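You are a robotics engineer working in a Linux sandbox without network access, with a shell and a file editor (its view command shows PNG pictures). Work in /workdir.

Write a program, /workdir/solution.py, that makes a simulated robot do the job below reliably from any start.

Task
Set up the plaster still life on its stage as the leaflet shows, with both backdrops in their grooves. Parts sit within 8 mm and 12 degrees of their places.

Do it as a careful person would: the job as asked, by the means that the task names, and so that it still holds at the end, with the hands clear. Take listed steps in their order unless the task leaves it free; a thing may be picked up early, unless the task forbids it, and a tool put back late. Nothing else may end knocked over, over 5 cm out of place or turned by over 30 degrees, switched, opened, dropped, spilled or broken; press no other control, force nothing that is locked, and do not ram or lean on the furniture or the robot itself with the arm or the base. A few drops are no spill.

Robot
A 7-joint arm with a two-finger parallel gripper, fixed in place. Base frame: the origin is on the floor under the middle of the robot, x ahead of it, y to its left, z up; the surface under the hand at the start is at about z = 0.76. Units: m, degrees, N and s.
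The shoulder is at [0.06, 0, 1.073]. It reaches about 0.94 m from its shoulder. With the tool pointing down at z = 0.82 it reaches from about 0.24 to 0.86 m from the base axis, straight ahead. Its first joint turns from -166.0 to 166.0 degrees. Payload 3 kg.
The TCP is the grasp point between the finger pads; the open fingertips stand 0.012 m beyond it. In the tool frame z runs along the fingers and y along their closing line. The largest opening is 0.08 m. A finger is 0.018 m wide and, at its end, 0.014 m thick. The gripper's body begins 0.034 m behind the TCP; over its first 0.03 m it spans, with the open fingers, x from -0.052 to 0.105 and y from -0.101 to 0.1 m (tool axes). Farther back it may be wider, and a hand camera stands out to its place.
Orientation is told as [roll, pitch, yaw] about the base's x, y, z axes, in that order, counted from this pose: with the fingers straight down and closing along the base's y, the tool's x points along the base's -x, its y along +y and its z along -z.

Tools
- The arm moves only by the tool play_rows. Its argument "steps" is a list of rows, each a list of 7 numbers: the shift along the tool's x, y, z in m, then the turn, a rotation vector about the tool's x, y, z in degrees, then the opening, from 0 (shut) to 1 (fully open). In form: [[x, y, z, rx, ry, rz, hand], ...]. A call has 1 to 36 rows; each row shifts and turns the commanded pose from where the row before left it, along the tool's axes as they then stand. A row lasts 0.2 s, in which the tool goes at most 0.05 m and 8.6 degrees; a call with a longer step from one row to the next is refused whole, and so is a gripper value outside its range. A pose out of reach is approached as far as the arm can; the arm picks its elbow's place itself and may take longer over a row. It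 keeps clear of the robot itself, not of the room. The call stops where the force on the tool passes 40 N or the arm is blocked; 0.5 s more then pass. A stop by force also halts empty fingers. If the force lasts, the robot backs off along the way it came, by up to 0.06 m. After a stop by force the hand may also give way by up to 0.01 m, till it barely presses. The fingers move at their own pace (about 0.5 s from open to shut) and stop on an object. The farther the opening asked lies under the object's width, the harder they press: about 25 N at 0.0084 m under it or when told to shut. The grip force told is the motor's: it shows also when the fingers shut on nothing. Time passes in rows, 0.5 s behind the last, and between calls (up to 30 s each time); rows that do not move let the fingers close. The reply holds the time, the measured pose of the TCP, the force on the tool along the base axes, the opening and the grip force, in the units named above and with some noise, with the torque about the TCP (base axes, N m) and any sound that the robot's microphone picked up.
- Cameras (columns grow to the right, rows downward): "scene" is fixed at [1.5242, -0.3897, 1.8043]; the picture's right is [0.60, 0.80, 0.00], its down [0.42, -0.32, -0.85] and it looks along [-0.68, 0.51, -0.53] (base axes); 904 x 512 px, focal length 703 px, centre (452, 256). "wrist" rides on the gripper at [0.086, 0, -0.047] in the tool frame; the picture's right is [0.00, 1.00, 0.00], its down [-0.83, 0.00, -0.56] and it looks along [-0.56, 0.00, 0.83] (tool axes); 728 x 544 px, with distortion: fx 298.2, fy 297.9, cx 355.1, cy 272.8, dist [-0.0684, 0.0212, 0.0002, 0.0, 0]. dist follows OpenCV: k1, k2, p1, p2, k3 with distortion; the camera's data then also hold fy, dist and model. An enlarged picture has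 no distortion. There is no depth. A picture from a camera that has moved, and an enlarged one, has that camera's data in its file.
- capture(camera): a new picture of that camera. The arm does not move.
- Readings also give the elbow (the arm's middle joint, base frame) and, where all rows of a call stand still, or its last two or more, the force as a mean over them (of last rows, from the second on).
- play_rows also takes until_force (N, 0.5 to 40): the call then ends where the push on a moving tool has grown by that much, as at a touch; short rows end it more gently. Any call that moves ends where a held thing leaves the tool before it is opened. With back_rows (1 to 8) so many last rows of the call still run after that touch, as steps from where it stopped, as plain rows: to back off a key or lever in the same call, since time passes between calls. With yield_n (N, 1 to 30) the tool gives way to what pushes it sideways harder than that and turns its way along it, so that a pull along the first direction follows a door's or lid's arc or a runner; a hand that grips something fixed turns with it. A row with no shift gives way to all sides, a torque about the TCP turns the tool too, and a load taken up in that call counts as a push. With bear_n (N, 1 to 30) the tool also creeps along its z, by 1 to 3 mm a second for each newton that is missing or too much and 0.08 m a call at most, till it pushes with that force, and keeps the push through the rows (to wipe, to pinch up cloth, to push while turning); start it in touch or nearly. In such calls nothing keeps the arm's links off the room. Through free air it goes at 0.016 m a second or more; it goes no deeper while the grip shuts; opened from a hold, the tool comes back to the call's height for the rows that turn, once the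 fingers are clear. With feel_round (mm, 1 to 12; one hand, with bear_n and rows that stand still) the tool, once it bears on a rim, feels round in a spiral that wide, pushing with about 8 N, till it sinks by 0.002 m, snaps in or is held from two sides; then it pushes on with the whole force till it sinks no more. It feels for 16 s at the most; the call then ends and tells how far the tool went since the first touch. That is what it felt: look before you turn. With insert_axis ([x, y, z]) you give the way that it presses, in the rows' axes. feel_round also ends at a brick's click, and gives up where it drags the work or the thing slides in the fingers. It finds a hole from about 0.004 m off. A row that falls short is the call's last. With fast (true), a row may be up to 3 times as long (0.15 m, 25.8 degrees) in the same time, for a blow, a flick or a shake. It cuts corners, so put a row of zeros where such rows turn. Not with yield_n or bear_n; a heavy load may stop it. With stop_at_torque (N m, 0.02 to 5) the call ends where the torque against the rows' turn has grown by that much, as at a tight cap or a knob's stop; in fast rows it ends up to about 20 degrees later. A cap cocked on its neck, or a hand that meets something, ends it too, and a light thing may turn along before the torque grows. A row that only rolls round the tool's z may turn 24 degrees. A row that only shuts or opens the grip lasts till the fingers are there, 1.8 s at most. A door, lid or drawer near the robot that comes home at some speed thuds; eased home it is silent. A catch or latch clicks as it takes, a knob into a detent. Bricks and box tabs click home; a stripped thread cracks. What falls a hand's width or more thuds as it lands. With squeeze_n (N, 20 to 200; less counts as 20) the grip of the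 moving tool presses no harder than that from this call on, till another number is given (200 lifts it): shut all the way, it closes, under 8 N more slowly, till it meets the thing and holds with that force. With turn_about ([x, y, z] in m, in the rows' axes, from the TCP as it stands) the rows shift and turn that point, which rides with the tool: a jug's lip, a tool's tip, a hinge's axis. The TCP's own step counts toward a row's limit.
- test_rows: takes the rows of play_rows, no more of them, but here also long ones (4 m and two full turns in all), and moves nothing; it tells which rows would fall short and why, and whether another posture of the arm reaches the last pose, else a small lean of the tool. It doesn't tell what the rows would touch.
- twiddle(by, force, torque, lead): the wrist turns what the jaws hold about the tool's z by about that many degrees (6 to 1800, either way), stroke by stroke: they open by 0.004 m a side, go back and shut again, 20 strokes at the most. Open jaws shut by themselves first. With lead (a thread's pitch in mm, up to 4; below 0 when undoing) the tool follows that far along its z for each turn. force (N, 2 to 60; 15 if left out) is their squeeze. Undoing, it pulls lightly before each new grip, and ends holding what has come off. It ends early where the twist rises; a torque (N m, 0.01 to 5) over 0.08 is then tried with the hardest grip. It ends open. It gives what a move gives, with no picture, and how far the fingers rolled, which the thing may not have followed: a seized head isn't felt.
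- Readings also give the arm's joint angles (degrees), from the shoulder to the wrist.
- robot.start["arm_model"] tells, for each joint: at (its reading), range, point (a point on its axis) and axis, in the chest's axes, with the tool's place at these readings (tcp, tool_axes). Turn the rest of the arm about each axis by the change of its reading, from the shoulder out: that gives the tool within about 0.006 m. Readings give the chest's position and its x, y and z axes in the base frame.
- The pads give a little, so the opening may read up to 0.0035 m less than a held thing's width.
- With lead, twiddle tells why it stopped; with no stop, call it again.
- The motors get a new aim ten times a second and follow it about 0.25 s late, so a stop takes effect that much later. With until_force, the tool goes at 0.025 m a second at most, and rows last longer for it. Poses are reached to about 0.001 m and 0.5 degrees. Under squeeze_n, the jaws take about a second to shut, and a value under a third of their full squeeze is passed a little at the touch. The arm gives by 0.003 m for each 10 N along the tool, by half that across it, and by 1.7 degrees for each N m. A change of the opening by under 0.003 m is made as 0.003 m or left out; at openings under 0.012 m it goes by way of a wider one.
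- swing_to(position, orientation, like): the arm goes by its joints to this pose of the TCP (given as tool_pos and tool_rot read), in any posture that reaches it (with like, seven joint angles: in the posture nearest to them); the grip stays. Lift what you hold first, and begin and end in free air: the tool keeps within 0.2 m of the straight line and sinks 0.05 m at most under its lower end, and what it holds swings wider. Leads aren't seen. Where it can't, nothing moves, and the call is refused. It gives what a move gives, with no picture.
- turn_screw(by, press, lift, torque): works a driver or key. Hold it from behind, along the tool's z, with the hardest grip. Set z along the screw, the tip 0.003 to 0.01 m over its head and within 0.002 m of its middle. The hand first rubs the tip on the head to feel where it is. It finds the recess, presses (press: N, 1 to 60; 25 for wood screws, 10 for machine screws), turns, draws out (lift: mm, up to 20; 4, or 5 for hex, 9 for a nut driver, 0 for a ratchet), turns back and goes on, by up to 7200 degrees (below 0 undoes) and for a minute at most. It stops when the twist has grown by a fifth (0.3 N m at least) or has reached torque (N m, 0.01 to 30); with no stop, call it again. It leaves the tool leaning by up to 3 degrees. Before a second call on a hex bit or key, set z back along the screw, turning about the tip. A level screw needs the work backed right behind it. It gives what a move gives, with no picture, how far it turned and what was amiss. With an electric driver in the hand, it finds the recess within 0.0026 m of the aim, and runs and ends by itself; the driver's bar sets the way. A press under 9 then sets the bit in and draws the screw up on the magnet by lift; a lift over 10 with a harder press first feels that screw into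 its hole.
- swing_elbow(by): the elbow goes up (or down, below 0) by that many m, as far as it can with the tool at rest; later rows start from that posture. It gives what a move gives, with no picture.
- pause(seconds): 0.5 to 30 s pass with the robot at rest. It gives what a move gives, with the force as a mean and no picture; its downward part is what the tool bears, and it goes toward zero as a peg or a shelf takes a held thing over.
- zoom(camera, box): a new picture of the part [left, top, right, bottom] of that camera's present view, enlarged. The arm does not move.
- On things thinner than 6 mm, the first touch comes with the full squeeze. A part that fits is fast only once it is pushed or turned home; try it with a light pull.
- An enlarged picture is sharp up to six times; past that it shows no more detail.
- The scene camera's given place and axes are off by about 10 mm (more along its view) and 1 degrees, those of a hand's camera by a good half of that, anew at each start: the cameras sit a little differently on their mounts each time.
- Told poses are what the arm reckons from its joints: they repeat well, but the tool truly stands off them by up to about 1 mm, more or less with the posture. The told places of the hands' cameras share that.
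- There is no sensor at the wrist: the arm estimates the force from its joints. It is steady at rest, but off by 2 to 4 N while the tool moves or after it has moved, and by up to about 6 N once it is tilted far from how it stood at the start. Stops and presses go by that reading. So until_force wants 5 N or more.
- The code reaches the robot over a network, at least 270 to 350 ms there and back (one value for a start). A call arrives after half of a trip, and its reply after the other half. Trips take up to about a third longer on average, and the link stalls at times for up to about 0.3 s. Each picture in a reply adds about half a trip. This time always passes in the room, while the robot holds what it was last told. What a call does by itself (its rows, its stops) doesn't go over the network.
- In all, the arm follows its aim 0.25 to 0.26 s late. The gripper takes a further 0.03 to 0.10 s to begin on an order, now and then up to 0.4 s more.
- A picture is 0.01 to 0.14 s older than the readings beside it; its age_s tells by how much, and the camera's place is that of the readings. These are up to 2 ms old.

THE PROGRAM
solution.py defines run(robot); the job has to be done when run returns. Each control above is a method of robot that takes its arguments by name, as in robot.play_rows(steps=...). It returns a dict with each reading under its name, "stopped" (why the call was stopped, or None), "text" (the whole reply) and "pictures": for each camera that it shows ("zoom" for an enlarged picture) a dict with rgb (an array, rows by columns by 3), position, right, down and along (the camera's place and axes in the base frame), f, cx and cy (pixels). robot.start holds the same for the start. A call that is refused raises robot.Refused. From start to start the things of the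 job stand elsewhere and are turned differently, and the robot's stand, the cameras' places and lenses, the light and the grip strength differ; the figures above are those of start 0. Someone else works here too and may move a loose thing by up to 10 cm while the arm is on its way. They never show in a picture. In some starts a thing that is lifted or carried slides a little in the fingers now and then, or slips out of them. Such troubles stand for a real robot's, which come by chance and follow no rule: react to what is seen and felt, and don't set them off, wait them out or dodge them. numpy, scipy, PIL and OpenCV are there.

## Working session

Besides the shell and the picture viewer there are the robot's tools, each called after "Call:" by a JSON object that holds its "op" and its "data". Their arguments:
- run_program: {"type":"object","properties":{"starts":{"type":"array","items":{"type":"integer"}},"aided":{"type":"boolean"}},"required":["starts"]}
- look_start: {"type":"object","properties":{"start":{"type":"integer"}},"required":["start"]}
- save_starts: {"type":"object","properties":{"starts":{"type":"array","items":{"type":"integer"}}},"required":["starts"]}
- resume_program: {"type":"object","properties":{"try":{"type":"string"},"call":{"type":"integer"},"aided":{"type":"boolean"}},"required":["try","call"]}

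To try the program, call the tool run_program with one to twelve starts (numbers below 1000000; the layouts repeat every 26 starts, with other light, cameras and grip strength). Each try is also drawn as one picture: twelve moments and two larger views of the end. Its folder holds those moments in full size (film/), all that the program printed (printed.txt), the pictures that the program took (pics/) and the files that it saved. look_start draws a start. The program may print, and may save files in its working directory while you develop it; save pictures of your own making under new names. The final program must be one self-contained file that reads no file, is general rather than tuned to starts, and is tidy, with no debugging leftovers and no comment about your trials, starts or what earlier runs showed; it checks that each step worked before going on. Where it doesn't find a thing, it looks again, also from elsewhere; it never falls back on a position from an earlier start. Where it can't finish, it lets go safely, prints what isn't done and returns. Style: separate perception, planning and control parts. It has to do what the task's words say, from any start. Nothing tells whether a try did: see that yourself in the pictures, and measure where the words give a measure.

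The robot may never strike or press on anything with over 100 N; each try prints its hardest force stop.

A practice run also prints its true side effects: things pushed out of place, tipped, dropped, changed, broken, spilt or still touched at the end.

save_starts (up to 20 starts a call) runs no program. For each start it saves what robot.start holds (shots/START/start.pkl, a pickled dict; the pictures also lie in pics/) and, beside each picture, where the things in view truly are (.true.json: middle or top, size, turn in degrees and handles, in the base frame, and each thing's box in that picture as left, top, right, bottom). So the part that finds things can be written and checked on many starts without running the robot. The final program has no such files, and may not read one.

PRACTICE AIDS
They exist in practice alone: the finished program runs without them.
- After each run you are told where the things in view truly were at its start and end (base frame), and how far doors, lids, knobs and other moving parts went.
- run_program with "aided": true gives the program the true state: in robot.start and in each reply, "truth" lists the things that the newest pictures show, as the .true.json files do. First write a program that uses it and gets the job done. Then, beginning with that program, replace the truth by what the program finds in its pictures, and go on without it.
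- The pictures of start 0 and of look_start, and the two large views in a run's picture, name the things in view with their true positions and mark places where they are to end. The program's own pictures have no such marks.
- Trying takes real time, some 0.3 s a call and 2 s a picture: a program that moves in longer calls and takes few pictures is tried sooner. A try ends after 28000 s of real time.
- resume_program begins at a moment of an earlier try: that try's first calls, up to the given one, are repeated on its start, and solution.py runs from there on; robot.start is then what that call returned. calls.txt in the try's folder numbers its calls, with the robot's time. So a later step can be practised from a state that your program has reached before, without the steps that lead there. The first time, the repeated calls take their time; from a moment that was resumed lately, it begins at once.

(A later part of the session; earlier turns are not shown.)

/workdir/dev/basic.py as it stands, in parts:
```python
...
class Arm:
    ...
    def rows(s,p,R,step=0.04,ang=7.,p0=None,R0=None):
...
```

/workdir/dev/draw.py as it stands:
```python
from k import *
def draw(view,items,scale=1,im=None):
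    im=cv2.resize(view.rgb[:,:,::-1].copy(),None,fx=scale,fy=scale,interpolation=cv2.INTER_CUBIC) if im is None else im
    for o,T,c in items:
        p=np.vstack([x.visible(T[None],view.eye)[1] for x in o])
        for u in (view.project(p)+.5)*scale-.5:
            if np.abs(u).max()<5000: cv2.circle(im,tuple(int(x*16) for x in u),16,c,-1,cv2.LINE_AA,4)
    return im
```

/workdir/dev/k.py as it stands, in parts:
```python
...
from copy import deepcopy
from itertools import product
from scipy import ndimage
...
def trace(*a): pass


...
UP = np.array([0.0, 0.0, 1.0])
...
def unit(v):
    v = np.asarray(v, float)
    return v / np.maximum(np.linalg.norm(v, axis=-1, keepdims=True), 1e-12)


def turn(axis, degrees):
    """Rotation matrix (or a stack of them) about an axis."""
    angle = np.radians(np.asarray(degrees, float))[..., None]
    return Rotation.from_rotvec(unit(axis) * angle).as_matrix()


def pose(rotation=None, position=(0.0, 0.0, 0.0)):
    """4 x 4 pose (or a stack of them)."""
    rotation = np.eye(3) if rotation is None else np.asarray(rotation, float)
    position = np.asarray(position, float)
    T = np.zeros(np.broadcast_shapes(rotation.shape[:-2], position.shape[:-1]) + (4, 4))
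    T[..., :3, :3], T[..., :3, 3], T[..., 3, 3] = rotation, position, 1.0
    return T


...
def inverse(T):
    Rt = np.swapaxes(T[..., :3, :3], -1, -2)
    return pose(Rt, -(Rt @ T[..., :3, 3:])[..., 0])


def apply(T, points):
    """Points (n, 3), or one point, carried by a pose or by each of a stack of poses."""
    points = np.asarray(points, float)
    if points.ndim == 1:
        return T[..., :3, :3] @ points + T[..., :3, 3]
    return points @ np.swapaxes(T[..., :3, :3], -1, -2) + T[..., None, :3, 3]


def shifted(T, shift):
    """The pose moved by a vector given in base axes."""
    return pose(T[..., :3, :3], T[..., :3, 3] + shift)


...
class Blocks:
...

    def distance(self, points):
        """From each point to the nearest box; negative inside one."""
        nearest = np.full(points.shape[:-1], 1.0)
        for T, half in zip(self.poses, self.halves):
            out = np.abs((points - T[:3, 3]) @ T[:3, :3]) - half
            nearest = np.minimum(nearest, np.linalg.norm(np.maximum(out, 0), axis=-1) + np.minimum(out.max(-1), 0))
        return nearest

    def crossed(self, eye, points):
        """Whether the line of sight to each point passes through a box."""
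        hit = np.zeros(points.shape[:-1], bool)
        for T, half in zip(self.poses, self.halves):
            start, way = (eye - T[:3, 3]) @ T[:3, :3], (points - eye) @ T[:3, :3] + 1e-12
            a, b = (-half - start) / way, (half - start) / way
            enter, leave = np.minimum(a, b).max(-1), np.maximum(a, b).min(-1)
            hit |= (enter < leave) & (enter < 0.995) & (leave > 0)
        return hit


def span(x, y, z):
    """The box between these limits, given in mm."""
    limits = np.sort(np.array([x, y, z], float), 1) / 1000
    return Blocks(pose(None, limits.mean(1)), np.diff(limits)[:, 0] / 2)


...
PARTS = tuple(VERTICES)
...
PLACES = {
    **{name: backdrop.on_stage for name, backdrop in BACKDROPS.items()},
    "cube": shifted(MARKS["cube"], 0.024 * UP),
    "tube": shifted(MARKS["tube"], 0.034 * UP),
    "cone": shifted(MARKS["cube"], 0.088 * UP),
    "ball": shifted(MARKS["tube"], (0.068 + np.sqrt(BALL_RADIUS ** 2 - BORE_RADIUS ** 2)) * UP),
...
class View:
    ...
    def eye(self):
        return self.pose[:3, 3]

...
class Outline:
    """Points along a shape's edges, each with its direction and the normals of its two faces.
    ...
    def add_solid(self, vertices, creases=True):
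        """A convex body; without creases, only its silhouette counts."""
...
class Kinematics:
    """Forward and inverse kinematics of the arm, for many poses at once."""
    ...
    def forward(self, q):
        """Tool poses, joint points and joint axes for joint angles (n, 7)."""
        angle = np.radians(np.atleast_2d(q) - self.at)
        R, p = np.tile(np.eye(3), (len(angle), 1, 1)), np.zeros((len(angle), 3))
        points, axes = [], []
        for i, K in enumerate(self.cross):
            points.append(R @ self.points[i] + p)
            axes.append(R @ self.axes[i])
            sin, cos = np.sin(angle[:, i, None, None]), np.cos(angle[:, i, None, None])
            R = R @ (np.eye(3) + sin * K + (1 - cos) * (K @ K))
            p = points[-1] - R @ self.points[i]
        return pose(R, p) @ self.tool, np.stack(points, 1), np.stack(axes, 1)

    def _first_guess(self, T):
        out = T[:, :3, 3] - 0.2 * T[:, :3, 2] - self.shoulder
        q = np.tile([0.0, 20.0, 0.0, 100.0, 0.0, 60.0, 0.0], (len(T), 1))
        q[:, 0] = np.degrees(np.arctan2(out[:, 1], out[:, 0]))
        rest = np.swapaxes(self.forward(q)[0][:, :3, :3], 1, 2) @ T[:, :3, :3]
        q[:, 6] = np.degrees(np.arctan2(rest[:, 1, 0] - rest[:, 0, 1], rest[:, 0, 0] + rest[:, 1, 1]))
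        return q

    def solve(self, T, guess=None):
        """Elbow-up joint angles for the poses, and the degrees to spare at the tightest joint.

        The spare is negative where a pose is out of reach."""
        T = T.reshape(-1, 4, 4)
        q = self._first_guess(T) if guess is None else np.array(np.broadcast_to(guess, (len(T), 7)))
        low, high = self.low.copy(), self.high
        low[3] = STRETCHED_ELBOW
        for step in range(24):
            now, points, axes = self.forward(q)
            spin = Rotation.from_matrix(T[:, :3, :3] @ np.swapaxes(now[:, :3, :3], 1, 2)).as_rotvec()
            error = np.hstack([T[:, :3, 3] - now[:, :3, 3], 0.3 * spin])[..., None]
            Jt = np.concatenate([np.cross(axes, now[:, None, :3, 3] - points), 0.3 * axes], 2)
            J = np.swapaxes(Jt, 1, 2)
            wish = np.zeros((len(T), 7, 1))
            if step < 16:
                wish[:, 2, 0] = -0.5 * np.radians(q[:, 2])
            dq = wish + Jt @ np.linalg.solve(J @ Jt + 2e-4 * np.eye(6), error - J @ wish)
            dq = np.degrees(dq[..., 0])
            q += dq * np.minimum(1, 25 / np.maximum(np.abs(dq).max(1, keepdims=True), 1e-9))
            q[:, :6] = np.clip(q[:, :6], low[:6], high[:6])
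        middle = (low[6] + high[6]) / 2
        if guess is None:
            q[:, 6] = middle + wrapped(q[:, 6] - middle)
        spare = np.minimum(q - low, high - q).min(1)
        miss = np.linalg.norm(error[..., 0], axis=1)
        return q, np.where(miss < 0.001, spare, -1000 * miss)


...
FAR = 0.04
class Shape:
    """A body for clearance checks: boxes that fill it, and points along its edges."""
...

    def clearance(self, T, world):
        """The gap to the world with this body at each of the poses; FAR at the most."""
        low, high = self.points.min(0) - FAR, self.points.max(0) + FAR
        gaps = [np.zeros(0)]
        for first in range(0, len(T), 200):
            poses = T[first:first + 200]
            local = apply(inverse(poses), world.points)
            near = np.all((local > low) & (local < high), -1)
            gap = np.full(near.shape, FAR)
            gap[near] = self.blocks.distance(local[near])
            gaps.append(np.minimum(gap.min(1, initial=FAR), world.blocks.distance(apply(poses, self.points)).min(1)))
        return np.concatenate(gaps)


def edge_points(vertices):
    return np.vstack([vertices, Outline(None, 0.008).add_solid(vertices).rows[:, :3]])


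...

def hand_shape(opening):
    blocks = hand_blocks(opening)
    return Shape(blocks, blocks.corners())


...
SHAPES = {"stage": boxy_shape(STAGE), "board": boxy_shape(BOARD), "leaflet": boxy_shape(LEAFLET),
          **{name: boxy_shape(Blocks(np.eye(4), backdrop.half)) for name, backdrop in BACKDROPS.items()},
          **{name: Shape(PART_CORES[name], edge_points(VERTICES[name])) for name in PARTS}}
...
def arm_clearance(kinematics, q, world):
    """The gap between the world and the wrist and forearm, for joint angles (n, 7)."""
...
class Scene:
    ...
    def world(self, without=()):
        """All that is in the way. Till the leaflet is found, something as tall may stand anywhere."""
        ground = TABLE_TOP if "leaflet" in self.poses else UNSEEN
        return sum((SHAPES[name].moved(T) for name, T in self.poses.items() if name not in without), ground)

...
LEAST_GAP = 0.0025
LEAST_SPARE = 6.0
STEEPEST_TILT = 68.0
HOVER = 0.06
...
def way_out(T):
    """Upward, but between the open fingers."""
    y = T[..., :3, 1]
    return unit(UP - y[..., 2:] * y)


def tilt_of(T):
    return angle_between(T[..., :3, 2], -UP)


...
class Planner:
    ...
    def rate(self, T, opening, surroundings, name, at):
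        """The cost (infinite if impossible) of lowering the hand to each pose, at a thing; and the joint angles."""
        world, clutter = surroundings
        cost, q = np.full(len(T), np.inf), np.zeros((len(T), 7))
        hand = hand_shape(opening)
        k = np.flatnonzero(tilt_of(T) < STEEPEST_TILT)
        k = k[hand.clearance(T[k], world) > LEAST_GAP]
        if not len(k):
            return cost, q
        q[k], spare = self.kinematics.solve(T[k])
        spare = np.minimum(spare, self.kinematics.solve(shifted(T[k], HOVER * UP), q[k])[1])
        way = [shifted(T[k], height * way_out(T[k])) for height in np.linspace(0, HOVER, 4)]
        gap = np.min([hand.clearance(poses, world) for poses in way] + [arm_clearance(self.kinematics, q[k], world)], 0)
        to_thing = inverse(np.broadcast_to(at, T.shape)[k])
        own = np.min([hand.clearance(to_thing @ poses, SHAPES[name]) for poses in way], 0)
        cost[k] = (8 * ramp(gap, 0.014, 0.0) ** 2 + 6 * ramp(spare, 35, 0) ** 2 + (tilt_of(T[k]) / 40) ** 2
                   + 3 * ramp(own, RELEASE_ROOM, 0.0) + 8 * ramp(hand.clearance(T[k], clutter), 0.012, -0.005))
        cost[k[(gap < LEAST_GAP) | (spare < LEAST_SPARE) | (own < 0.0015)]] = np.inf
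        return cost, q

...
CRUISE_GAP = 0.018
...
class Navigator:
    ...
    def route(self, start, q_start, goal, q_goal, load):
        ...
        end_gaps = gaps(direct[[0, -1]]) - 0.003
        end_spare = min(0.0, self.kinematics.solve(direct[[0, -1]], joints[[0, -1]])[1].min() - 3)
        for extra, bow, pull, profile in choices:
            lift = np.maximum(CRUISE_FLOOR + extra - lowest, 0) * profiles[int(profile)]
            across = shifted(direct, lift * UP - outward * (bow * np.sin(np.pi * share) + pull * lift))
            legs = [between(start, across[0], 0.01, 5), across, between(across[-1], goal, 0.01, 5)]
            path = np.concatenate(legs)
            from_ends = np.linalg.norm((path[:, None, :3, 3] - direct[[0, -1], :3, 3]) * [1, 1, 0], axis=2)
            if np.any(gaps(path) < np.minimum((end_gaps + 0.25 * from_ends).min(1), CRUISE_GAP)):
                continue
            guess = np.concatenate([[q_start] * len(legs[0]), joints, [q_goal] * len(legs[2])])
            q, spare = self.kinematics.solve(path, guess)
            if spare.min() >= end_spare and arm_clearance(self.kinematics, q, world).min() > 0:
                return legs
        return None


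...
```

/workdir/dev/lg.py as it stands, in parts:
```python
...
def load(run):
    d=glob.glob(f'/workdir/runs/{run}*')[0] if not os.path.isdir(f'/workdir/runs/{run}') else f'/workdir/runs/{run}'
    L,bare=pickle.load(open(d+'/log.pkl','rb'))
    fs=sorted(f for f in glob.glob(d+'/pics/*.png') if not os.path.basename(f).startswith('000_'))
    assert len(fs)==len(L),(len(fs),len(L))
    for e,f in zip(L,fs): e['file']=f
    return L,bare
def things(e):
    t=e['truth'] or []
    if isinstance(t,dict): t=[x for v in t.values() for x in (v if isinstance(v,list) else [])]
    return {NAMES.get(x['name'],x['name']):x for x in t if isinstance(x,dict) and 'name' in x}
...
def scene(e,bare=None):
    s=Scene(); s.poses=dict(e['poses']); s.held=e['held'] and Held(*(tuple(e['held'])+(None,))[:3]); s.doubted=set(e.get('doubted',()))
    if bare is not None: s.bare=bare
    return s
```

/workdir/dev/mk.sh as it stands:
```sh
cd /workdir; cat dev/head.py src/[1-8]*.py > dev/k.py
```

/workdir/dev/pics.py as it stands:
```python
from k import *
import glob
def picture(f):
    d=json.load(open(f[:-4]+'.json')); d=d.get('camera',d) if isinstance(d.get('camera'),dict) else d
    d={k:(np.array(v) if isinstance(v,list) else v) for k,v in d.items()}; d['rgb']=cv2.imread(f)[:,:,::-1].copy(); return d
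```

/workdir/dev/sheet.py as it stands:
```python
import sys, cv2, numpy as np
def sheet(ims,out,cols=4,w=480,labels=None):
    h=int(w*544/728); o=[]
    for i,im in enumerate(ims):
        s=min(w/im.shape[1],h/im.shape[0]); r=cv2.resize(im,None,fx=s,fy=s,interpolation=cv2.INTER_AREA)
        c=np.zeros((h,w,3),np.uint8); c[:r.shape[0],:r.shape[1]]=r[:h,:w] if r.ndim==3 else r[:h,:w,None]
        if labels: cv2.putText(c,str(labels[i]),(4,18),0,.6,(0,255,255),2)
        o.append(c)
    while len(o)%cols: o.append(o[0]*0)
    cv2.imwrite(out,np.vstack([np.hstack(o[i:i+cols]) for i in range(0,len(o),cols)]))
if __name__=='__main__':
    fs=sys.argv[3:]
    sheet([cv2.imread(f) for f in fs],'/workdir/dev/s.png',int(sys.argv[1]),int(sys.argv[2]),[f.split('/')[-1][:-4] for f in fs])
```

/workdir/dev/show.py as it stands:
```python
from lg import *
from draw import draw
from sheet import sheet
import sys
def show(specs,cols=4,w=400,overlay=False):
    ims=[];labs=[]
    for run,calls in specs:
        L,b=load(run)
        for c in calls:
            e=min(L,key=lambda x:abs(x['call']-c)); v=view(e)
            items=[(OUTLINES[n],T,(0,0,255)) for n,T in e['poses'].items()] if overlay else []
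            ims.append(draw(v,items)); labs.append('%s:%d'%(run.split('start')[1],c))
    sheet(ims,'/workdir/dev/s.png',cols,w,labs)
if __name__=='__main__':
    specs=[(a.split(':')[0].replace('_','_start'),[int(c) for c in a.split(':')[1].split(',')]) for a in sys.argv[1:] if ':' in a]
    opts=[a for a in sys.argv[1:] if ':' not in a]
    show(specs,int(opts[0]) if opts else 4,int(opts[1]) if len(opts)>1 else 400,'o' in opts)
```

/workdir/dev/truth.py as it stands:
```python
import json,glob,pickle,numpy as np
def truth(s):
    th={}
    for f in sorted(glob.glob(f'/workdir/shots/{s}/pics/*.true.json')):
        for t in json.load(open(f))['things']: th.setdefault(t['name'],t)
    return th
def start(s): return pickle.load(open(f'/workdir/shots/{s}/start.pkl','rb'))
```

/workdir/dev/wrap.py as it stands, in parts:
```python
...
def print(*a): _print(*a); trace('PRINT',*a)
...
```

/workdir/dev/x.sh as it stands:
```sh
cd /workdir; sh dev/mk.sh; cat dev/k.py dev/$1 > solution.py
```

```bash
cd /workdir/dev; cat o0.txt o1.txt
```

```text
013_start0 ok wish 11 8s | wide c2.5 z52 t19/19 10+10s | narr c0.4 z43 t9/9 1+0s | cube c0.8 z2 t0/0 3+0s | tube c1.4 z18 t30/30 7+1s | cone>rest c9.3 z-12 t44/37 lean23 5+0s | cone c4.2 z12 t0/0 14+2s | ball c1.5 z2 t0/14 4+3s | pris c1.4 z11 t19/19 3+0s
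013_start1 ok wish 33 58s | wide c0.0 z43 t0/0 0+7s | narr c5.8 z52 t30/30 27+0s | cube c0.7 z7 t1/19 2+0s | tube>rest c8.3 z27 t49/40 lean0 6+1s | tube c1.5 z27 t0/0 9+0s | cone>rest c9.1 z-12 t44/38 lean23 6+1s | cone c3.2 z12 t0/0 13+1s | ball c1.6 z2 t0/0 4+3s | pris c1.4 z11 t29/30 3+0s
013_start3 ok wish None 8s | wide c2.8 z52 t19/20 13+0s | ball>rest c1.1 z2 t0/0 lean0 4+2s | narr c0.0 z43 t0/0 2+0s | cube c0.6 z2 t0/0 4+5s | tube c5.6 z18 t49/40 2+10s | cone c3.4 z12 t0/0 15+9s | ball c4.2 z6 t0/45 8+14s | pris c1.4 z11 t20/20 3+8s
013_start5 ok wish 44 14s | wide c0.0 z43 t0/0 1+8s | narr c1.1 z52 t20/19 5+1s | cube c4.6 z13 t9/9 3+1s | tube c1.5 z27 t0/0 10+1s | cone c3.2 z12 t0/0 12+4s | ball c1.6 z2 t0/14 4+7s | pris c2.2 z11 t0/0 6+1s
013_start11 ok wish None 4s | wide c0.0 z43 t0/0 2+0s | narr c0.0 z43 t0/0 1+0s | cube: hindrance wide backdrop | wide>rest c0.0 z43 t0/0 lean0 4+1s | cube c0.6 z7 t10/10 2+0s | tube c4.2 z18 t62/20 10+1s | cone c0.7 z12 t0/0 5+2s | ball c1.1 z2 t0/0 4+4s | pris c1.4 z11 t30/30 3+6s
013_start15 ok wish None 4s | wide c0.0 z43 t0/0 1+8s | narr c0.0 z43 t0/0 0+0s | cube c4.8 z6 t29/39 4+0s | tube>rest c7.2 z18 t39/50 lean0 5+1s | tube c1.5 z27 t0/0 10+0s | cone c4.0 z12 t3/0 19+2s | ball c2.2 z6 t15/14 7+4s | pris c1.4 z11 t30/29 3+0s
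013_start2 LEFT ['tube', 'cone', 'ball', 'prism'] wish 11 10s | wide c0.1 z43 t0/0 1+0s | narr c3.2 z52 t30/30 16+0s | cube: hindrance wide backdrop | wide>rest c0.1 z43 t0/0 lean0 3+3s | cube c0.6 z7 t10/10 1+0s | tube: hindrance None
013_start6 ok wish None 4s | wide c0.0 z43 t0/0 0+0s | narr c0.0 z43 t0/0 0+0s | cube c1.7 z13 t20/20 2+0s | tube c1.5 z27 t0/0 8+1s | cone c3.6 z12 t0/0 14+1s | ball c1.8 z2 t0/14 5+4s | pris>rest c9.2 z3 t20/63 lean7 7+0s | pris c1.5 z19 t9/9 3+0s
013_start7 ok wish None 6s | wide c2.7 z52 t20/19 11+0s | narr c0.0 z43 t0/0 2+0s | cube c0.6 z2 t0/0 3+5s | tube>rest c4.9 z18 t4/47 lean12 18+0s | tube c2.3 z18 t29/29 11+10s | cone c5.1 z12 t19/9 12+9s | ball c4.1 z2 t0/45 7+12s | pris c1.4 z11 t30/29 3+7s
013_start18 no full scene
013_start21 ok wish None 4s | wide c0.6 z52 t10/10 1+0s | narr c2.0 z52 t20/20 9+0s | cube: hindrance wide backdrop | wide>rest c0.5 z43 t0/0 lean0 4+3s | cube c0.7 z7 t10/10 2+0s | tube c0.0 z8 t0/0 1+1s | cone c1.1 z12 t19/20 2+1s | ball c1.7 z6 t15/0 4+4s | pris c1.3 z11 t25/30 3+0s
012_start22 LEFT ['tube', 'cone', 'ball', 'prism'] wish None 4s | wide c0.0 z43 t0/0 1+0s | narr c0.0 z43 t0/0 1+0s | cube: hindrance wide backdrop | wide>rest c0.0 z43 t0/0 lean0 3+1s | cube c0.4 z7 t10/9 1+0s | tube: hindrance ball | stuck
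012_start14 no full scene
```

```bash
cd /workdir/dev; cat > t.py <<'E'
from lg import *
from truth import start
for run in ('013_start11','013_start2','012_start22'):
    L,b=load(run); e=next((x for x in L if all(n in x['poses'] for n in PLACES)),None); sc=scene(e,b); th={}
    for x in L[:16]: th.update(things(x))
    print(run,e['call'],{n:(round(1000*np.linalg.norm(sc.poses[n][:3,3]-th[n]['centre'])),(apply(inverse(sc.poses['board']),sc.poses[n][:3,3])*1000).round().tolist()) for n in PARTS if n in th})
print({n:len(s.points) for n,s in SHAPES.items()})
E
python t.py; OMP_NUM_THREADS=1 python -m cProfile -s tottime p2.py 013_start6 | head -24 | cut -c1-150
```

```text
013_start11 158 {'cube': (639, [418.0, -61.0, 26.0]), 'tube': (466, [-27.0, -352.0, 80.0]), 'cone': (2, [-79.0, -51.0, 41.0]), 'ball': (1, [222.0, -44.0, 6.0]), 'prism': (1, [49.0, -90.0, 26.0])}
013_start2 131 {'cube': (499, [476.0, 59.0, 26.0]), 'tube': (189, [244.0, 246.0, 49.0]), 'cone': (161, [116.0, -44.0, 58.0]), 'ball': (1, [121.0, -48.0, 19.0]), 'prism': (1, [-140.0, 7.0, 26.0])}
012_start22 130 {'cube': (355, [382.0, -17.0, 26.0]), 'tube': (201, [107.0, 124.0, 35.0]), 'cone': (1, [-133.0, -128.0, 30.0]), 'ball': (1, [104.0, 121.0, 6.0]), 'prism': (0, [69.0, -16.0, 26.0])}
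{'stage': 220, 'board': 272, 'leaflet': 384, 'wide backdrop': 184, 'narrow backdrop': 148, 'cube': 80, 'tube': 384, 'cone': 385, 'ball': 384, 'prism': 84}
013_start6 ok wish None 3s | wide c0.0 z43 t0/0 0+0s | narr c0.0 z43 t0/0 0+0s | cube c1.7 z13 t20/20 3+0s | tube c1.5 z27 t0/0 10+1s | cone c3.6 z12 
         6534716 function calls (6518248 primitive calls) in 60.759 seconds

   Ordered by: internal time

   ncalls  tottime  percall  cumtime  percall filename:lineno(function)
   203755   19.399    0.000   19.399    0.000 {method 'reduce' of 'numpy.ufunc' objects}
     5675    9.048    0.002   27.784    0.005 k.py:138(distance)
    13059    5.293    0.000    8.080    0.001 k.py:863(forward)
      523    4.393    0.008   21.301    0.041 k.py:884(solve)
     7139    2.951    0.000    3.011    0.000 k.py:49(apply)
     2694    2.867    0.001   35.956    0.013 k.py:932(clearance)
    12553    1.724    0.000    2.087    0.000 _linalg.py:1689(svd)
    67111    1.678    0.000    6.823    0.000 _linalg.py:2623(norm)
    12605    0.912    0.000    1.700    0.000 numeric.py:2373(isclose)
   133700    0.766    0.000    1.045    0.000 _twodim_base_impl.py:176(eye)
    12704    0.730    0.000    2.021    0.000 numeric.py:1556(cross)
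    26403    0.615    0.000    0.688    0.000 shape_base.py:380(stack)
    12552    0.550    0.000    0.914    0.000 _linalg.py:382(solve)
    76234    0.445    0.000    0.655    0.000 numeric.py:1420(normalize_axis_tuple)
    23978    0.349    0.000    0.888    0.000 k.py:31(pose)
    38112    0.330    0.000    1.144    0.000 numeric.py:1482(moveaxis)
    14185    0.314    0.000    0.535    0.000 _shape_base_impl.py:1211(tile)
   187533    0.295    0.000    0.295    0.000 {built-in method numpy.zeros}
```

```bash
cd /workdir; python - <<'E'
def sub(path, a, b):
    s=open(path).read(); assert s.count(a)==1,(path,a,s.count(a)); open(path,'w').write(s.replace(a,b))
def cut(path, a, b, new):
    s=open(path).read(); i=s.index(a); j=s.index(b,i) if b else len(s); open(path,'w').write(s[:i]+new+s[j:])
t='src/15_things.py'
cut(t,'    def distance(self, points):','def span(','''    def distance(self, points):
        """From each point to the nearest box; negative inside one."""
        columns = np.reshape(points, (-1, 3)).T.astype(np.float32)
        nearest = np.ones(columns.shape[1], np.float32)
        for T, half in zip(inverse(self.poses).astype(np.float32), self.halves.astype(np.float32)):
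            out = np.abs(T[:3, :3] @ columns + T[:3, 3:]) - half[:, None]
            nearest = np.minimum(nearest, np.sqrt((np.maximum(out, 0) ** 2).sum(0)) + np.minimum(out.max(0), 0))
        return nearest.reshape(np.shape(points)[:-1])

    def crossed(self, eye, points):
        """Whether the line of sight to each point passes through a box."""
        columns = (np.reshape(points, (-1, 3)) - eye).T.astype(np.float32)
        hit = np.zeros(columns.shape[1], bool)
        for T, half in zip(inverse(self.poses), self.halves):
            start, way = apply(T, eye), T[:3, :3].astype(np.float32) @ columns + 1e-12
            a, b = ((limit - start).astype(np.float32)[:, None] / way for limit in (-half, half))
            enter, leave = np.minimum(a, b).max(0), np.maximum(a, b).min(0)
            hit |= (enter < leave) & (enter < 0.995) & (leave > 0)
        return hit.reshape(np.shape(points)[:-1])


''')
r='src/45_room.py'
cut(r,'    def clearance(self, T, world):','def edge_points','''    def near(self, centre, radius):
        """What there is of this body within a sphere."""
        local = np.abs(apply(inverse(self.blocks.poses), centre)) - self.blocks.halves
        return Shape(self.blocks[np.linalg.norm(np.maximum(local, 0), axis=1) < radius],
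                     self.points[np.linalg.norm(self.points - centre, axis=1) < radius])

    def clearance(self, T, world):
        """The gap to the world with this body at each of the poses; FAR at the most."""
        low, high = self.points.min(0) - FAR, self.points.max(0) + FAR
        gaps = [np.zeros(0)]
        for first in range(0, len(T), 50):
            poses = T[first:first + 50]
            points = apply(poses, self.points)
            centre = points.mean((0, 1))
            near = world.near(centre, np.sqrt(((points - centre) ** 2 @ np.ones(3)).max()) + FAR)
            local = apply(inverse(poses), near.points)
            inside = (local > low) & (local < high)
            inside = inside[..., 0] & inside[..., 1] & inside[..., 2]
            gap = np.full(inside.shape, FAR)
            gap[inside] = self.blocks.distance(local[inside])
            gaps.append(np.minimum(gap.min(1, initial=FAR), near.blocks.distance(points).min(1)))
        return np.concatenate(gaps)


''')
sub(r,'''    return np.vstack([vertices, Outline(None, 0.008).add_solid(vertices).rows[:, :3]])''',
'''    points = np.vstack([vertices, Outline(None, 0.008).add_solid(vertices).rows[:, :3]])
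    return points[np.unique(np.round(points / 0.005), axis=0, return_index=True)[1]]''')
g='src/10_geometry.py'
sub(g,'''def pose(rotation=None''','''def rotation_vector(R):
    """The axis times the angle (radians) of a rotation matrix, or of each of a stack; for turns short of a half."""
    axis = (R - np.swapaxes(R, -1, -2))[..., [2, 0, 1], [1, 2, 0]] / 2
    cos = (np.trace(R, axis1=-2, axis2=-1)[..., None] - 1) / 2
    return unit(axis) * np.arctan2(np.linalg.norm(axis, axis=-1, keepdims=True), cos)


def pose(rotation=None''')
k='src/40_kinematics.py'
sub(k,'Rotation.from_matrix(T[:, :3, :3] @ np.swapaxes(now[:, :3, :3], 1, 2)).as_rotvec()','rotation_vector(T[:, :3, :3] @ np.swapaxes(now[:, :3, :3], 1, 2))')
cut(k,'        R, p = np.tile','    def _first_guess','''        sin, cos = np.sin(angle)[..., None, None], np.cos(angle)[..., None, None]
        turns = np.eye(3) + sin * self.cross + (1 - cos) * (self.cross @ self.cross)
        moves = pose(turns, self.points - (turns @ self.points[..., None])[..., 0])
        for i in range(1, 7):
            moves[:, i] = moves[:, i - 1] @ moves[:, i]
        points, axes = ((moves[..., :3, :3] @ vectors[..., None])[..., 0] for vectors in (self.points, self.axes))
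        return moves[:, -1] @ self.tool, points + moves[..., :3, 3], axes

''')
sub(k,'for step in range(24):','for step in range(16):')
sub(k,'if step < 16:','if step < 11:')
p='src/55_planner.py'
cut(p,'        k = np.flatnonzero(tilt_of(T) < STEEPEST_TILT)','        cost[k] = (8','''        k = np.flatnonzero(tilt_of(T) < STEEPEST_TILT)
        k = k[hand.clearance(T[k], world) > LEAST_GAP]
        to_thing = inverse(np.broadcast_to(at, T.shape)[k])
        way = [shifted(T[k], height * way_out(T[k])) for height in np.linspace(0, HOVER, 4)]
        own = np.min([hand.clearance(to_thing @ poses, SHAPES[name]) for poses in way], 0)
        gap = np.min([hand.clearance(poses, world) for poses in way], 0)
        k, own, gap = (values[(own > 0.0015) & (gap > LEAST_GAP)] for values in (k, own, gap))
        if not len(k):
            return cost, q
        q[k], spare = self.kinematics.solve(T[k])
        spare = np.minimum(spare, self.kinematics.solve(shifted(T[k], HOVER * UP), q[k])[1])
        gap = np.minimum(gap, arm_clearance(self.kinematics, q[k], world))
''')
sub(p,' | (spare < LEAST_SPARE) | (own < 0.0015)]]',' | (spare < LEAST_SPARE)]]')
n='src/57_routes.py'
sub(n,'''            if np.any(gaps(path) < np.minimum((end_gaps + 0.25 * from_ends).min(1), CRUISE_GAP)):
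''','''            least = np.minimum((end_gaps + 0.25 * from_ends).min(1), CRUISE_GAP)
            if any(np.any(gaps(path[::stride]) < least[::stride]) for stride in (9, 1)):
''')
sub(r,'def hand_shape(opening):','@lru_cache(64)\ndef hand_shape(opening):')
E
cp dev/k.py dev/k_old.py; sed -i 's/^from itertools import product/from functools import lru_cache\nfrom itertools import product/' dev/head.py; sh dev/mk.sh; cd dev; cat > t.py <<'E'
import k,k_old,numpy as np,time
from truth import start
A,B=k.Kinematics(start(0)),k_old.Kinematics(start(0)); r=np.random.default_rng(0); n=3000
a=r.uniform(-.2,1.9,n); d=r.uniform(.3,.95,n); T=k.pose(k.turn(k.UP,r.uniform(0,360,n))@k.turn(k.EY,r.uniform(0,65,n))@k.turn(k.UP,r.uniform(0,360,n))@k.DOWN,np.stack([d*np.cos(a),d*np.sin(a),r.uniform(.78,1.2,n)],1))
t=time.time(); q,s=A.solve(T); t1=time.time(); q2,s2=B.solve(T); print(t1-t,time.time()-t1,(s>6).sum(),(s2>6).sum(),((s>6)!=(s2>6)).sum(),np.percentile(np.abs(q-q2).max(1)[(s>6)&(s2>6)],[50,90,99]))
E
python t.py;  OMP_NUM_THREADS=1 python -m cProfile -s tottime p2.py 013_start6 | head -14 | cut -c1-250
```

```text
0.6484739780426025 0.9582414627075195 1886 1884 6 [ 0.2333863   1.8094951  16.01992295]
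013_start6 ok wish None 1s | wide c0.0 z43 t0/0 0+0s | narr c0.0 z43 t0/0 0+0s | cube c1.7 z13 t20/20 1+0s | tube c1.3 z27 t0/0 2+0s | cone c3.6 z12 t0/0 3+0s | ball c1.6 z2 t0/14 1+1s | pris>rest c9.2 z3 t20/63 lean7 3+0s | pris c1.5 z19 t9/9 2+0s
         3266251 function calls (3249773 primitive calls) in 16.685 seconds

   Ordered by: internal time

   ncalls  tottime  percall  cumtime  percall filename:lineno(function)
     5674    2.798    0.000    4.014    0.001 k.py:146(distance)
   154904    1.197    0.000    1.197    0.000 {method 'reduce' of 'numpy.ufunc' objects}
     3717    1.156    0.000    7.285    0.002 k.py:946(clearance)
      453    1.152    0.003    6.112    0.013 k.py:892(solve)
     7685    1.108    0.000    1.830    0.000 k.py:873(forward)
     9444    0.834    0.000    0.871    0.000 k.py:57(apply)
     7400    0.404    0.000    1.116    0.000 numeric.py:1556(cross)
    36443    0.393    0.000    0.757    0.000 _linalg.py:2623(norm)
```

```bash
cd /workdir; sh dev/x.sh wrap.py; python - <<'E'
import ast,builtins,sys
src=open('/workdir/solution.py').read(); tree=ast.parse(src)
defined=set(dir(builtins))
for n in ast.walk(tree):
    if isinstance(n,(ast.FunctionDef,ast.ClassDef)): defined.add(n.name)
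    if isinstance(n,ast.Name) and isinstance(n.ctx,ast.Store): defined.add(n.id)
    if isinstance(n,ast.arg): defined.add(n.arg)
    if isinstance(n,ast.alias): defined.add((n.asname or n.name).split('.')[0])
    if isinstance(n,ast.ExceptHandler) and n.name: defined.add(n.name)
print({n.id for n in ast.walk(tree) if isinstance(n,ast.Name) and n.id not in defined})
attrs={n.attr for n in ast.walk(tree) if isinstance(n,ast.Attribute) and isinstance(n.ctx,ast.Store)}|defined
print({n.attr for n in ast.walk(tree) if isinstance(n,ast.Attribute) and n.attr not in attrs and 'self' in ast.dump(n.value)})
E
```

```text
set()
{'discard', 'items', 'play_rows', 'tolist', 'copy', 'pop', 'capture', 'update', 'astype', 'zoom', 'reshape', 'add', 'shape'}
```

Call:
{"op": "run_program", "data": {"starts": [0,3,14], "aided": true}}

```text
start 0: the program ran to its end; ended at 1966 s after 610 calls; force stops 0; side effects: none; picture: runs/014_start0/film.png
truly, at the start (base frame, m): still-life stage middle [0.625, 0.501, 0.769], turned -75.0 degrees; wide backdrop middle [0.122, 0.567, 0.834], turned 6.0 degrees; narrow backdrop middle [0.248, 0.542, 0.834], turned 6.0 degrees; plaster cube middle [0.175, 0.434, 0.8], turned -19.0 degrees; plaster tube middle [0.017, 0.511, 0.81], turned 66.0 degrees; plaster cone middle [-0.044, 0.396, 0.771], turned 87.0 degrees; plaster ball middle [0.267, 0.448, 0.798], turned 104.0 degrees; plaster prism middle [0.139, 0.511, 0.802], turned -5.0 degrees; cast board middle [0.175, 0.496, 0.768], turned 6.0 degrees
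truly, at the end (base frame, m): still-life stage middle [0.624, 0.504, 0.769], turned -75.0 degrees; wide backdrop middle [0.694, 0.515, 0.836], turned -75.0 degrees; narrow backdrop middle [0.594, 0.612, 0.836], turned 15.0 degrees; plaster cube middle [0.632, 0.556, 0.802], turned -134.0 degrees; plaster tube middle [0.669, 0.452, 0.812], turned -179.0 degrees; plaster cone middle [0.63, 0.556, 0.866], turned -1.0 degrees; plaster ball middle [0.267, 0.448, 0.798], turned 104.0 degrees; plaster prism middle [0.139, 0.511, 0.802], turned -5.0 degrees; folding headphones middle [0.788, 0.768, 0.784], turned 0.0 degrees; plain ear cup middle [0.801, 0.73, 0.801], turned to 0.0 degrees (shut 0.0, open 95.0); headphones power key middle [0.789, 0.802, 0.831], slid to -0.0 (shut 0.0, open 0.001); eraser case lid middle [0.52, 0.847, 0.787], turned to -0.0 degrees (shut 0.0, open 120.0); eraser case middle [0.52, 0.85, 0.773], turned 0.0 degrees; keyed ear cup middle [0.779, 0.822, 0.8], turned to 0.0 degrees (shut 0.0, open 95.0); still-life leaflet middle [0.268, 0.74, 0.893], turned 0.0 degrees
truly, parts that move: eraser case lid turns from 0 (shut) to 120 (open) degrees: -0 at the start, -0 to -0 on the way, -0 at the end; plain ear cup turns from 0 (shut) to 95 (open) degrees: 0 at the start, 0 to 0 on the way, 0 at the end; sharpener crank turns from 0 (shut) to 360 (open) degrees: 0 at the start, 0 to 0 on the way, 0 at the end; keyed ear cup turns from 0 (shut) to 95 (open) degrees: 0 at the start, 0 to 0 on the way, 0 at the end; headphones power key slides from 0 (shut) to 1 (open) mm: -0 at the start, -0 to -0 on the way, -0 at the end
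Setback: there is no place to look from.
Setback: there is no place to look from.
Setback: there is no place to look from.
Setback: there is no place to look from.
Setback: there is no place to look from.
Setback: there is no place to look from.
Setback: there is no place to look from.
Setback: there is no place to look from.
Setback: there is no place to look from.
Setback: there is no place to look from.
Setback: there is no place to look from.
Setback: there is no place to look from.
Setback: there is no place to look from.
Not done: cone, ball, prism.

start 3: the program ran to its end; ended at 6063 s after 1563 calls; force stops 0; side effects: none; picture: runs/014_start3/film.png
truly, at the start (base frame, m): still-life stage middle [0.517, 0.643, 0.769], turned 11.0 degrees; wide backdrop middle [0.123, 0.704, 0.834], turned -5.0 degrees; narrow backdrop middle [0.242, 0.656, 0.834], turned -5.0 degrees; plaster cube middle [0.117, 0.575, 0.8], turned -5.0 degrees; plaster tube middle [-0.044, 0.664, 0.78], turned -95.0 degrees; plaster cone middle [0.032, 0.55, 0.816], turned -129.0 degrees; plaster ball middle [0.384, 0.583, 0.782], turned -154.0 degrees; plaster prism middle [0.187, 0.543, 0.802], turned -125.0 degrees
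truly, at the end (base frame, m): still-life stage middle [0.519, 0.645, 0.769], turned 10.0 degrees; wide backdrop middle [0.514, 0.72, 0.836], turned 10.0 degrees; narrow backdrop middle [0.409, 0.627, 0.836], turned -80.0 degrees; plaster cube middle [0.469, 0.66, 0.802], turned 39.0 degrees; plaster tube middle [0.577, 0.685, 0.812], turned -176.0 degrees; plaster cone middle [0.468, 0.661, 0.866], turned -146.0 degrees; plaster ball middle [0.577, 0.685, 0.864], turned 154.0 degrees; plaster prism middle [0.187, 0.541, 0.802], turned -125.0 degrees; cast board middle [0.161, 0.623, 0.768], turned -4.0 degrees; still-life leaflet middle [0.268, 0.89, 0.893], turned 0.0 degrees; sharpener crank middle [-0.087, 0.9, 0.811], turned to 0.0 degrees (shut 0.0, open 360.0)
truly, parts that move: eraser case lid turns from 0 (shut) to 120 (open) degrees: -0 at the start, -0 to -0 on the way, -0 at the end; sharpener crank turns from 0 (shut) to 360 (open) degrees: 0 at the start, 0 to 0 on the way, 0 at the end; plain ear cup turns from 0 (shut) to 95 (open) degrees: 0 at the start, 0 to 0 on the way, 0 at the end; keyed ear cup turns from 0 (shut) to 95 (open) degrees: 0 at the start, 0 to 0 on the way, 0 at the end; headphones power key slides from 0 (shut) to 1 (open) mm: -0 at the start, -0 to -0 on the way, -0 at the end
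Setback: the cone is not where it was.
Setback: there is no place to look from.
Setback: there is no place to look from.
Setback: there is no place to look from.
Setback: there is no place to look from.
Setback: there is no place to look from.
Setback: there is no place to look from.
Setback: there is no place to look from.
Setback: there is no place to look from.
Setback: there is no place to look from.
Setback: there is no place to look from.
Setback: there is no place to look from.
Setback: there is no place to look from.
Not done: wide backdrop, cube, tube, cone, ball, prism.

start 14: the program ran to its end; ended at 1317 s after 483 calls; force stops 0; side effects: sl board on the floor; sl back on the floor; sl side on the floor; sl cube on the floor; sl tube on the floor; sl cone on the floor; picture: runs/014_start14/film.png
truly, at the start (base frame, m): still-life stage middle [0.511, 0.542, 0.769], turned -177.0 degrees; wide backdrop middle [0.098, 0.606, 0.834], turned 2.0 degrees; narrow backdrop middle [0.222, 0.572, 0.834], turned 2.0 degrees; plaster cube middle [0.215, 0.444, 0.8], turned -94.0 degrees; plaster tube middle [0.123, 0.452, 0.81], turned 109.0 degrees; plaster cone middle [0.19, 0.514, 0.816], turned -168.0 degrees; plaster ball middle [0.259, 0.521, 0.798], turned 27.0 degrees; plaster prism middle [0.281, 0.624, 0.802], turned -120.0 degrees; cast board middle [0.145, 0.531, 0.768], turned 2.0 degrees
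truly, at the end (base frame, m): still-life stage middle [0.511, 0.543, 0.769], turned -177.0 degrees; wide backdrop middle [0.524, 0.174, 0.006], turned 83.0 degrees; narrow backdrop middle [0.559, 0.177, 0.002], turned -123.0 degrees; plaster cube middle [0.205, 0.179, 0.024], turned 137.0 degrees; plaster tube middle [0.68, 0.165, 0.034], turned -44.0 degrees; plaster cone middle [0.65, 0.26, 0.011], turned -147.0 degrees; plaster ball middle [0.688, -0.726, 0.022], turned 47.0 degrees; plaster prism middle [0.726, 0.455, 0.781], turned -98.0 degrees
truly, parts that move: sharpener crank turns from 0 (shut) to 360 (open) degrees: 0 at the start, 0 to 0 on the way, 0 at the end; eraser case lid turns from 0 (shut) to 120 (open) degrees: -0 at the start, -0 to -0 on the way, -0 at the end; plain ear cup turns from 0 (shut) to 95 (open) degrees: 0 at the start, 0 to 0 on the way, 0 at the end
Setback: the board was not found.
Setback: the board was not found.
Setback: the board was not found.
Setback: the board was not found.
Setback: the board was not found.
Setback: the board was not found.
Setback: the board was not found.
Setback: the board was not found.
Setback: the board was not found.
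Setback: the board was not found.
Setback: the board was not found.
Setback: the board was not found.
Setback: the board was not found.
Not done: wide backdrop, narrow backdrop, cube, tube, cone, ball, prism.
```

```bash
cd /workdir/runs; head -50 014_start14/trace.txt | cut -c1-150; tail -1 014_start14/trace.txt; grep -n -B14 -m1 "no place to look" 014_start0/trace.txt | cut -c1-150; tail -1 014_start0/trace.txt; tail -1 014_start3/trace.txt
```

```text
   4    9s overview stage 0.646
   4    9s overview 0.552 0.301
  15   47s calibration 0.75 5 [-1.2,1.1,-4.4]
  23   72s follow stage 4 0.614 [-0.1,-1.8,0.] 0.0515
  23   72s follow board 4 0.367 [0.109,0.319,0.] 0.242
  23   72s seat wide backdrop 0.452 0.352 [0.95,0.867,0.649] 2.46 2.03
  23   72s follow wide backdrop 4 0.452 [0.929,0.889,0.649] 2.46
  23   72s seat narrow backdrop 0.58 0.543 [0.747,-0.023,0.283] 0.973 0.644
  23   72s follow narrow backdrop 4 0.543 [0.644,0.015,0.] 4.52e-06
  23   72s spot prism 0.644 [0.281,0.624,0.801]
  23   72s spot ball 0.637 [0.259,0.521,0.798]
  23   72s spot tube 0.706 [0.122,0.452,0.81]
  23   72s spot cube 0.637 [0.213,0.444,0.799]
  23   72s spot cone 0.522 [0.189,0.514,0.818]
  23   72s STEP wide backdrop
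  23   72s wish None
  28   98s follow board 2 0.394 [0.2,-9.9,0.] 0.0126
  28   98s seat wide backdrop 0.688 0.489 [0.1,6.3,-1.6] 2.8 0.181
  28   98s follow wide backdrop 2 0.688 [-1.,5.4,-2.3] 5.24
  28   98s follow tube 2 0.617 [-0.4,9.5,-0.5] 0.499
  28   98s follow prism 2 0.614 [0.2,9.5,0.2] 0.894
  28   98s plan wide backdrop True 0.00488 [0.,0.,43.] 2.79 113 0
  31  105s follow board 1 0.744 [-0.3,9.4,0.] 0.0466
  34  112s grip wide backdrop 0.0038 0.004 [-0.7,-2.,0.7]
  35  115s carry 0 0 105
  37  124s follow stage 1 0.682 [0.664,1.301,0.] 0.0494
  37  124s carry 0 0 105
  39  128s follow stage 1 0.826 [-0.045,0.398,0.] 0.0294
  39  128s carry 0 0 105
  42  134s beside 34.1 True
  46  141s down [0.436,-0.18,-0.5] 12.5 [-0.8,-0.1,1.5]
  48  160s felt [-3.3,1.2,1.2] 10.8 [0.3,-1.6,2.4]
  49  162s carry 0 0 105
  51  163s follow stage 1 0.835 [0.183,-0.329,0.] 0.00475
  51  163s carry 0 0 105
  54  169s beside 37.4 True
  58  178s down [-0.4,0.4,16.4] -4.4 [-0.3,-0.1,0.5]
  65  194s follow stage 2 0.705 [-0.397,0.946,0.] 0.0245
  65  194s seat wide backdrop 0.336 0.143 [-1.9,9.1,7.5] 2.25 -0.179
  65  194s follow wide backdrop 2 0 [2.4,-9.,7.5] 2.25
  71  209s follow stage 3 0.789 [0.22,-0.208,0.] 0.0163
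  71  209s seat wide backdrop 0.354 0.0647 [-0.9,4.2,16.4] 1.59 -0.642
  71  209s follow wide backdrop 3 0 [1.1,-4.1,16.4] 1.59
  71  209s seat wide backdrop 0.354 0.0647 [-0.9,4.2,16.4] 1.59 -0.642
  77  225s follow stage 3 0.673 [-0.336,0.055,0.] 0.0307
  77  225s seat wide backdrop 0.262 0.0632 [0.7,-2.8,15.] 3.27 -0.51
  77  225s follow wide backdrop 3 0 [-0.8,2.8,15.] 3.27
  77  225s follow ball 3 0 [0.,0.,0.] 5.4e-06
  77  225s follow prism 3 0 [-6.1,5.7,4.6] 1.85
  77  225s seat wide backdrop 0.262 0.0632 [0.7,-2.8,15.] 3.27 -0.51
 483 1316s real 1.77e+03 cpu 306
354- 380 1113s spot cube 0.132 [-0.035,0.536,0.8]
355- 380 1113s spot cube 0 [0.003,0.536,0.825]
356- 380 1113s spot cube 0 [0.073,0.803,0.805]
357- 386 1134s follow board 3 0.45 [-0.6,2.1,0.] 0.00129
358- 386 1134s follow prism 3 0.57 [0.605,-0.005,0.647] 0.459
359- 386 1134s spot tube 0.0397 [0.09,0.655,0.785]
360- 386 1134s spot cube 0 [-0.007,0.63,0.865]
361- 386 1134s spot prism 0.542 [0.139,0.512,0.803]
362- 386 1134s spot ball 0.0985 [0.051,0.335,0.773]
363- 386 1134s spot prism 0.00952 [-0.091,0.696,0.771]
364- 386 1134s spot cube 0.119 [0.134,0.343,0.798]
365- 386 1134s spot cube 0 [-0.188,0.668,0.86]
366- 386 1134s spot cube 0 [0.1,0.37,0.859]
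367- 386 1134s spot cube 0.035 [-0.083,0.427,0.792]
368: 386 1134s PRINT Setback: there is no place to look from.
 610 1965s real 2.77e+03 cpu 565
1563 6062s real 9.01e+03 cpu 2.55e+03
```

View /workdir/runs/014_start14/film.png

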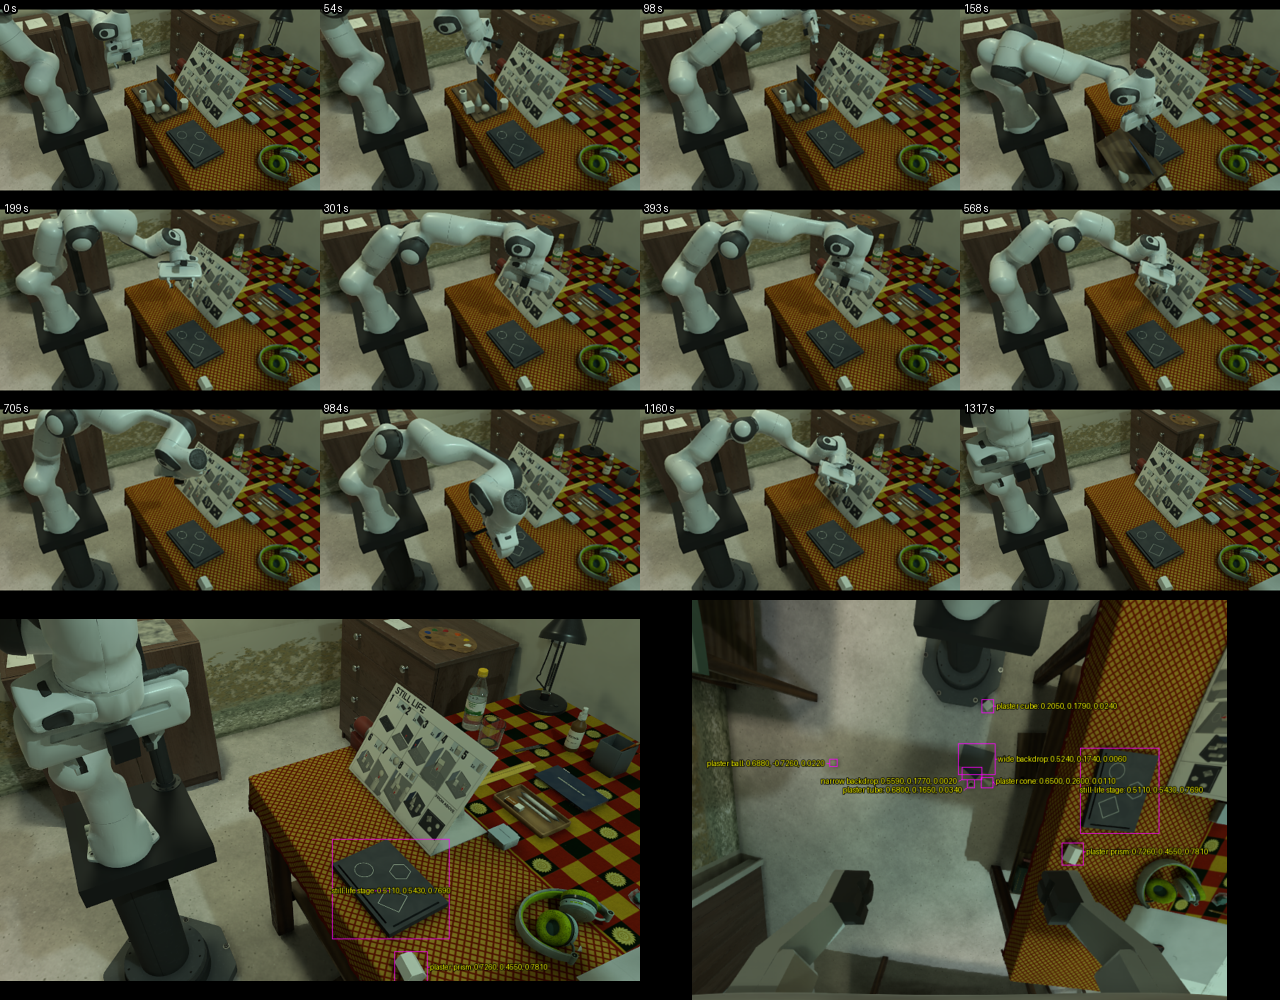

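```bash
cd /workdir/dev; grep -v " spot " ../runs/014_start0/trace.txt | awk 'NR>17' | grep -v "carry\|follow stage 1\|STEP" | cut -c1-110 | head -120 | paste - - | column -t -s$'\t' | cut -c1-200; python show.py 014_14:26,28,31,37 4 400 o
```

```text
bash: column: command not found
```

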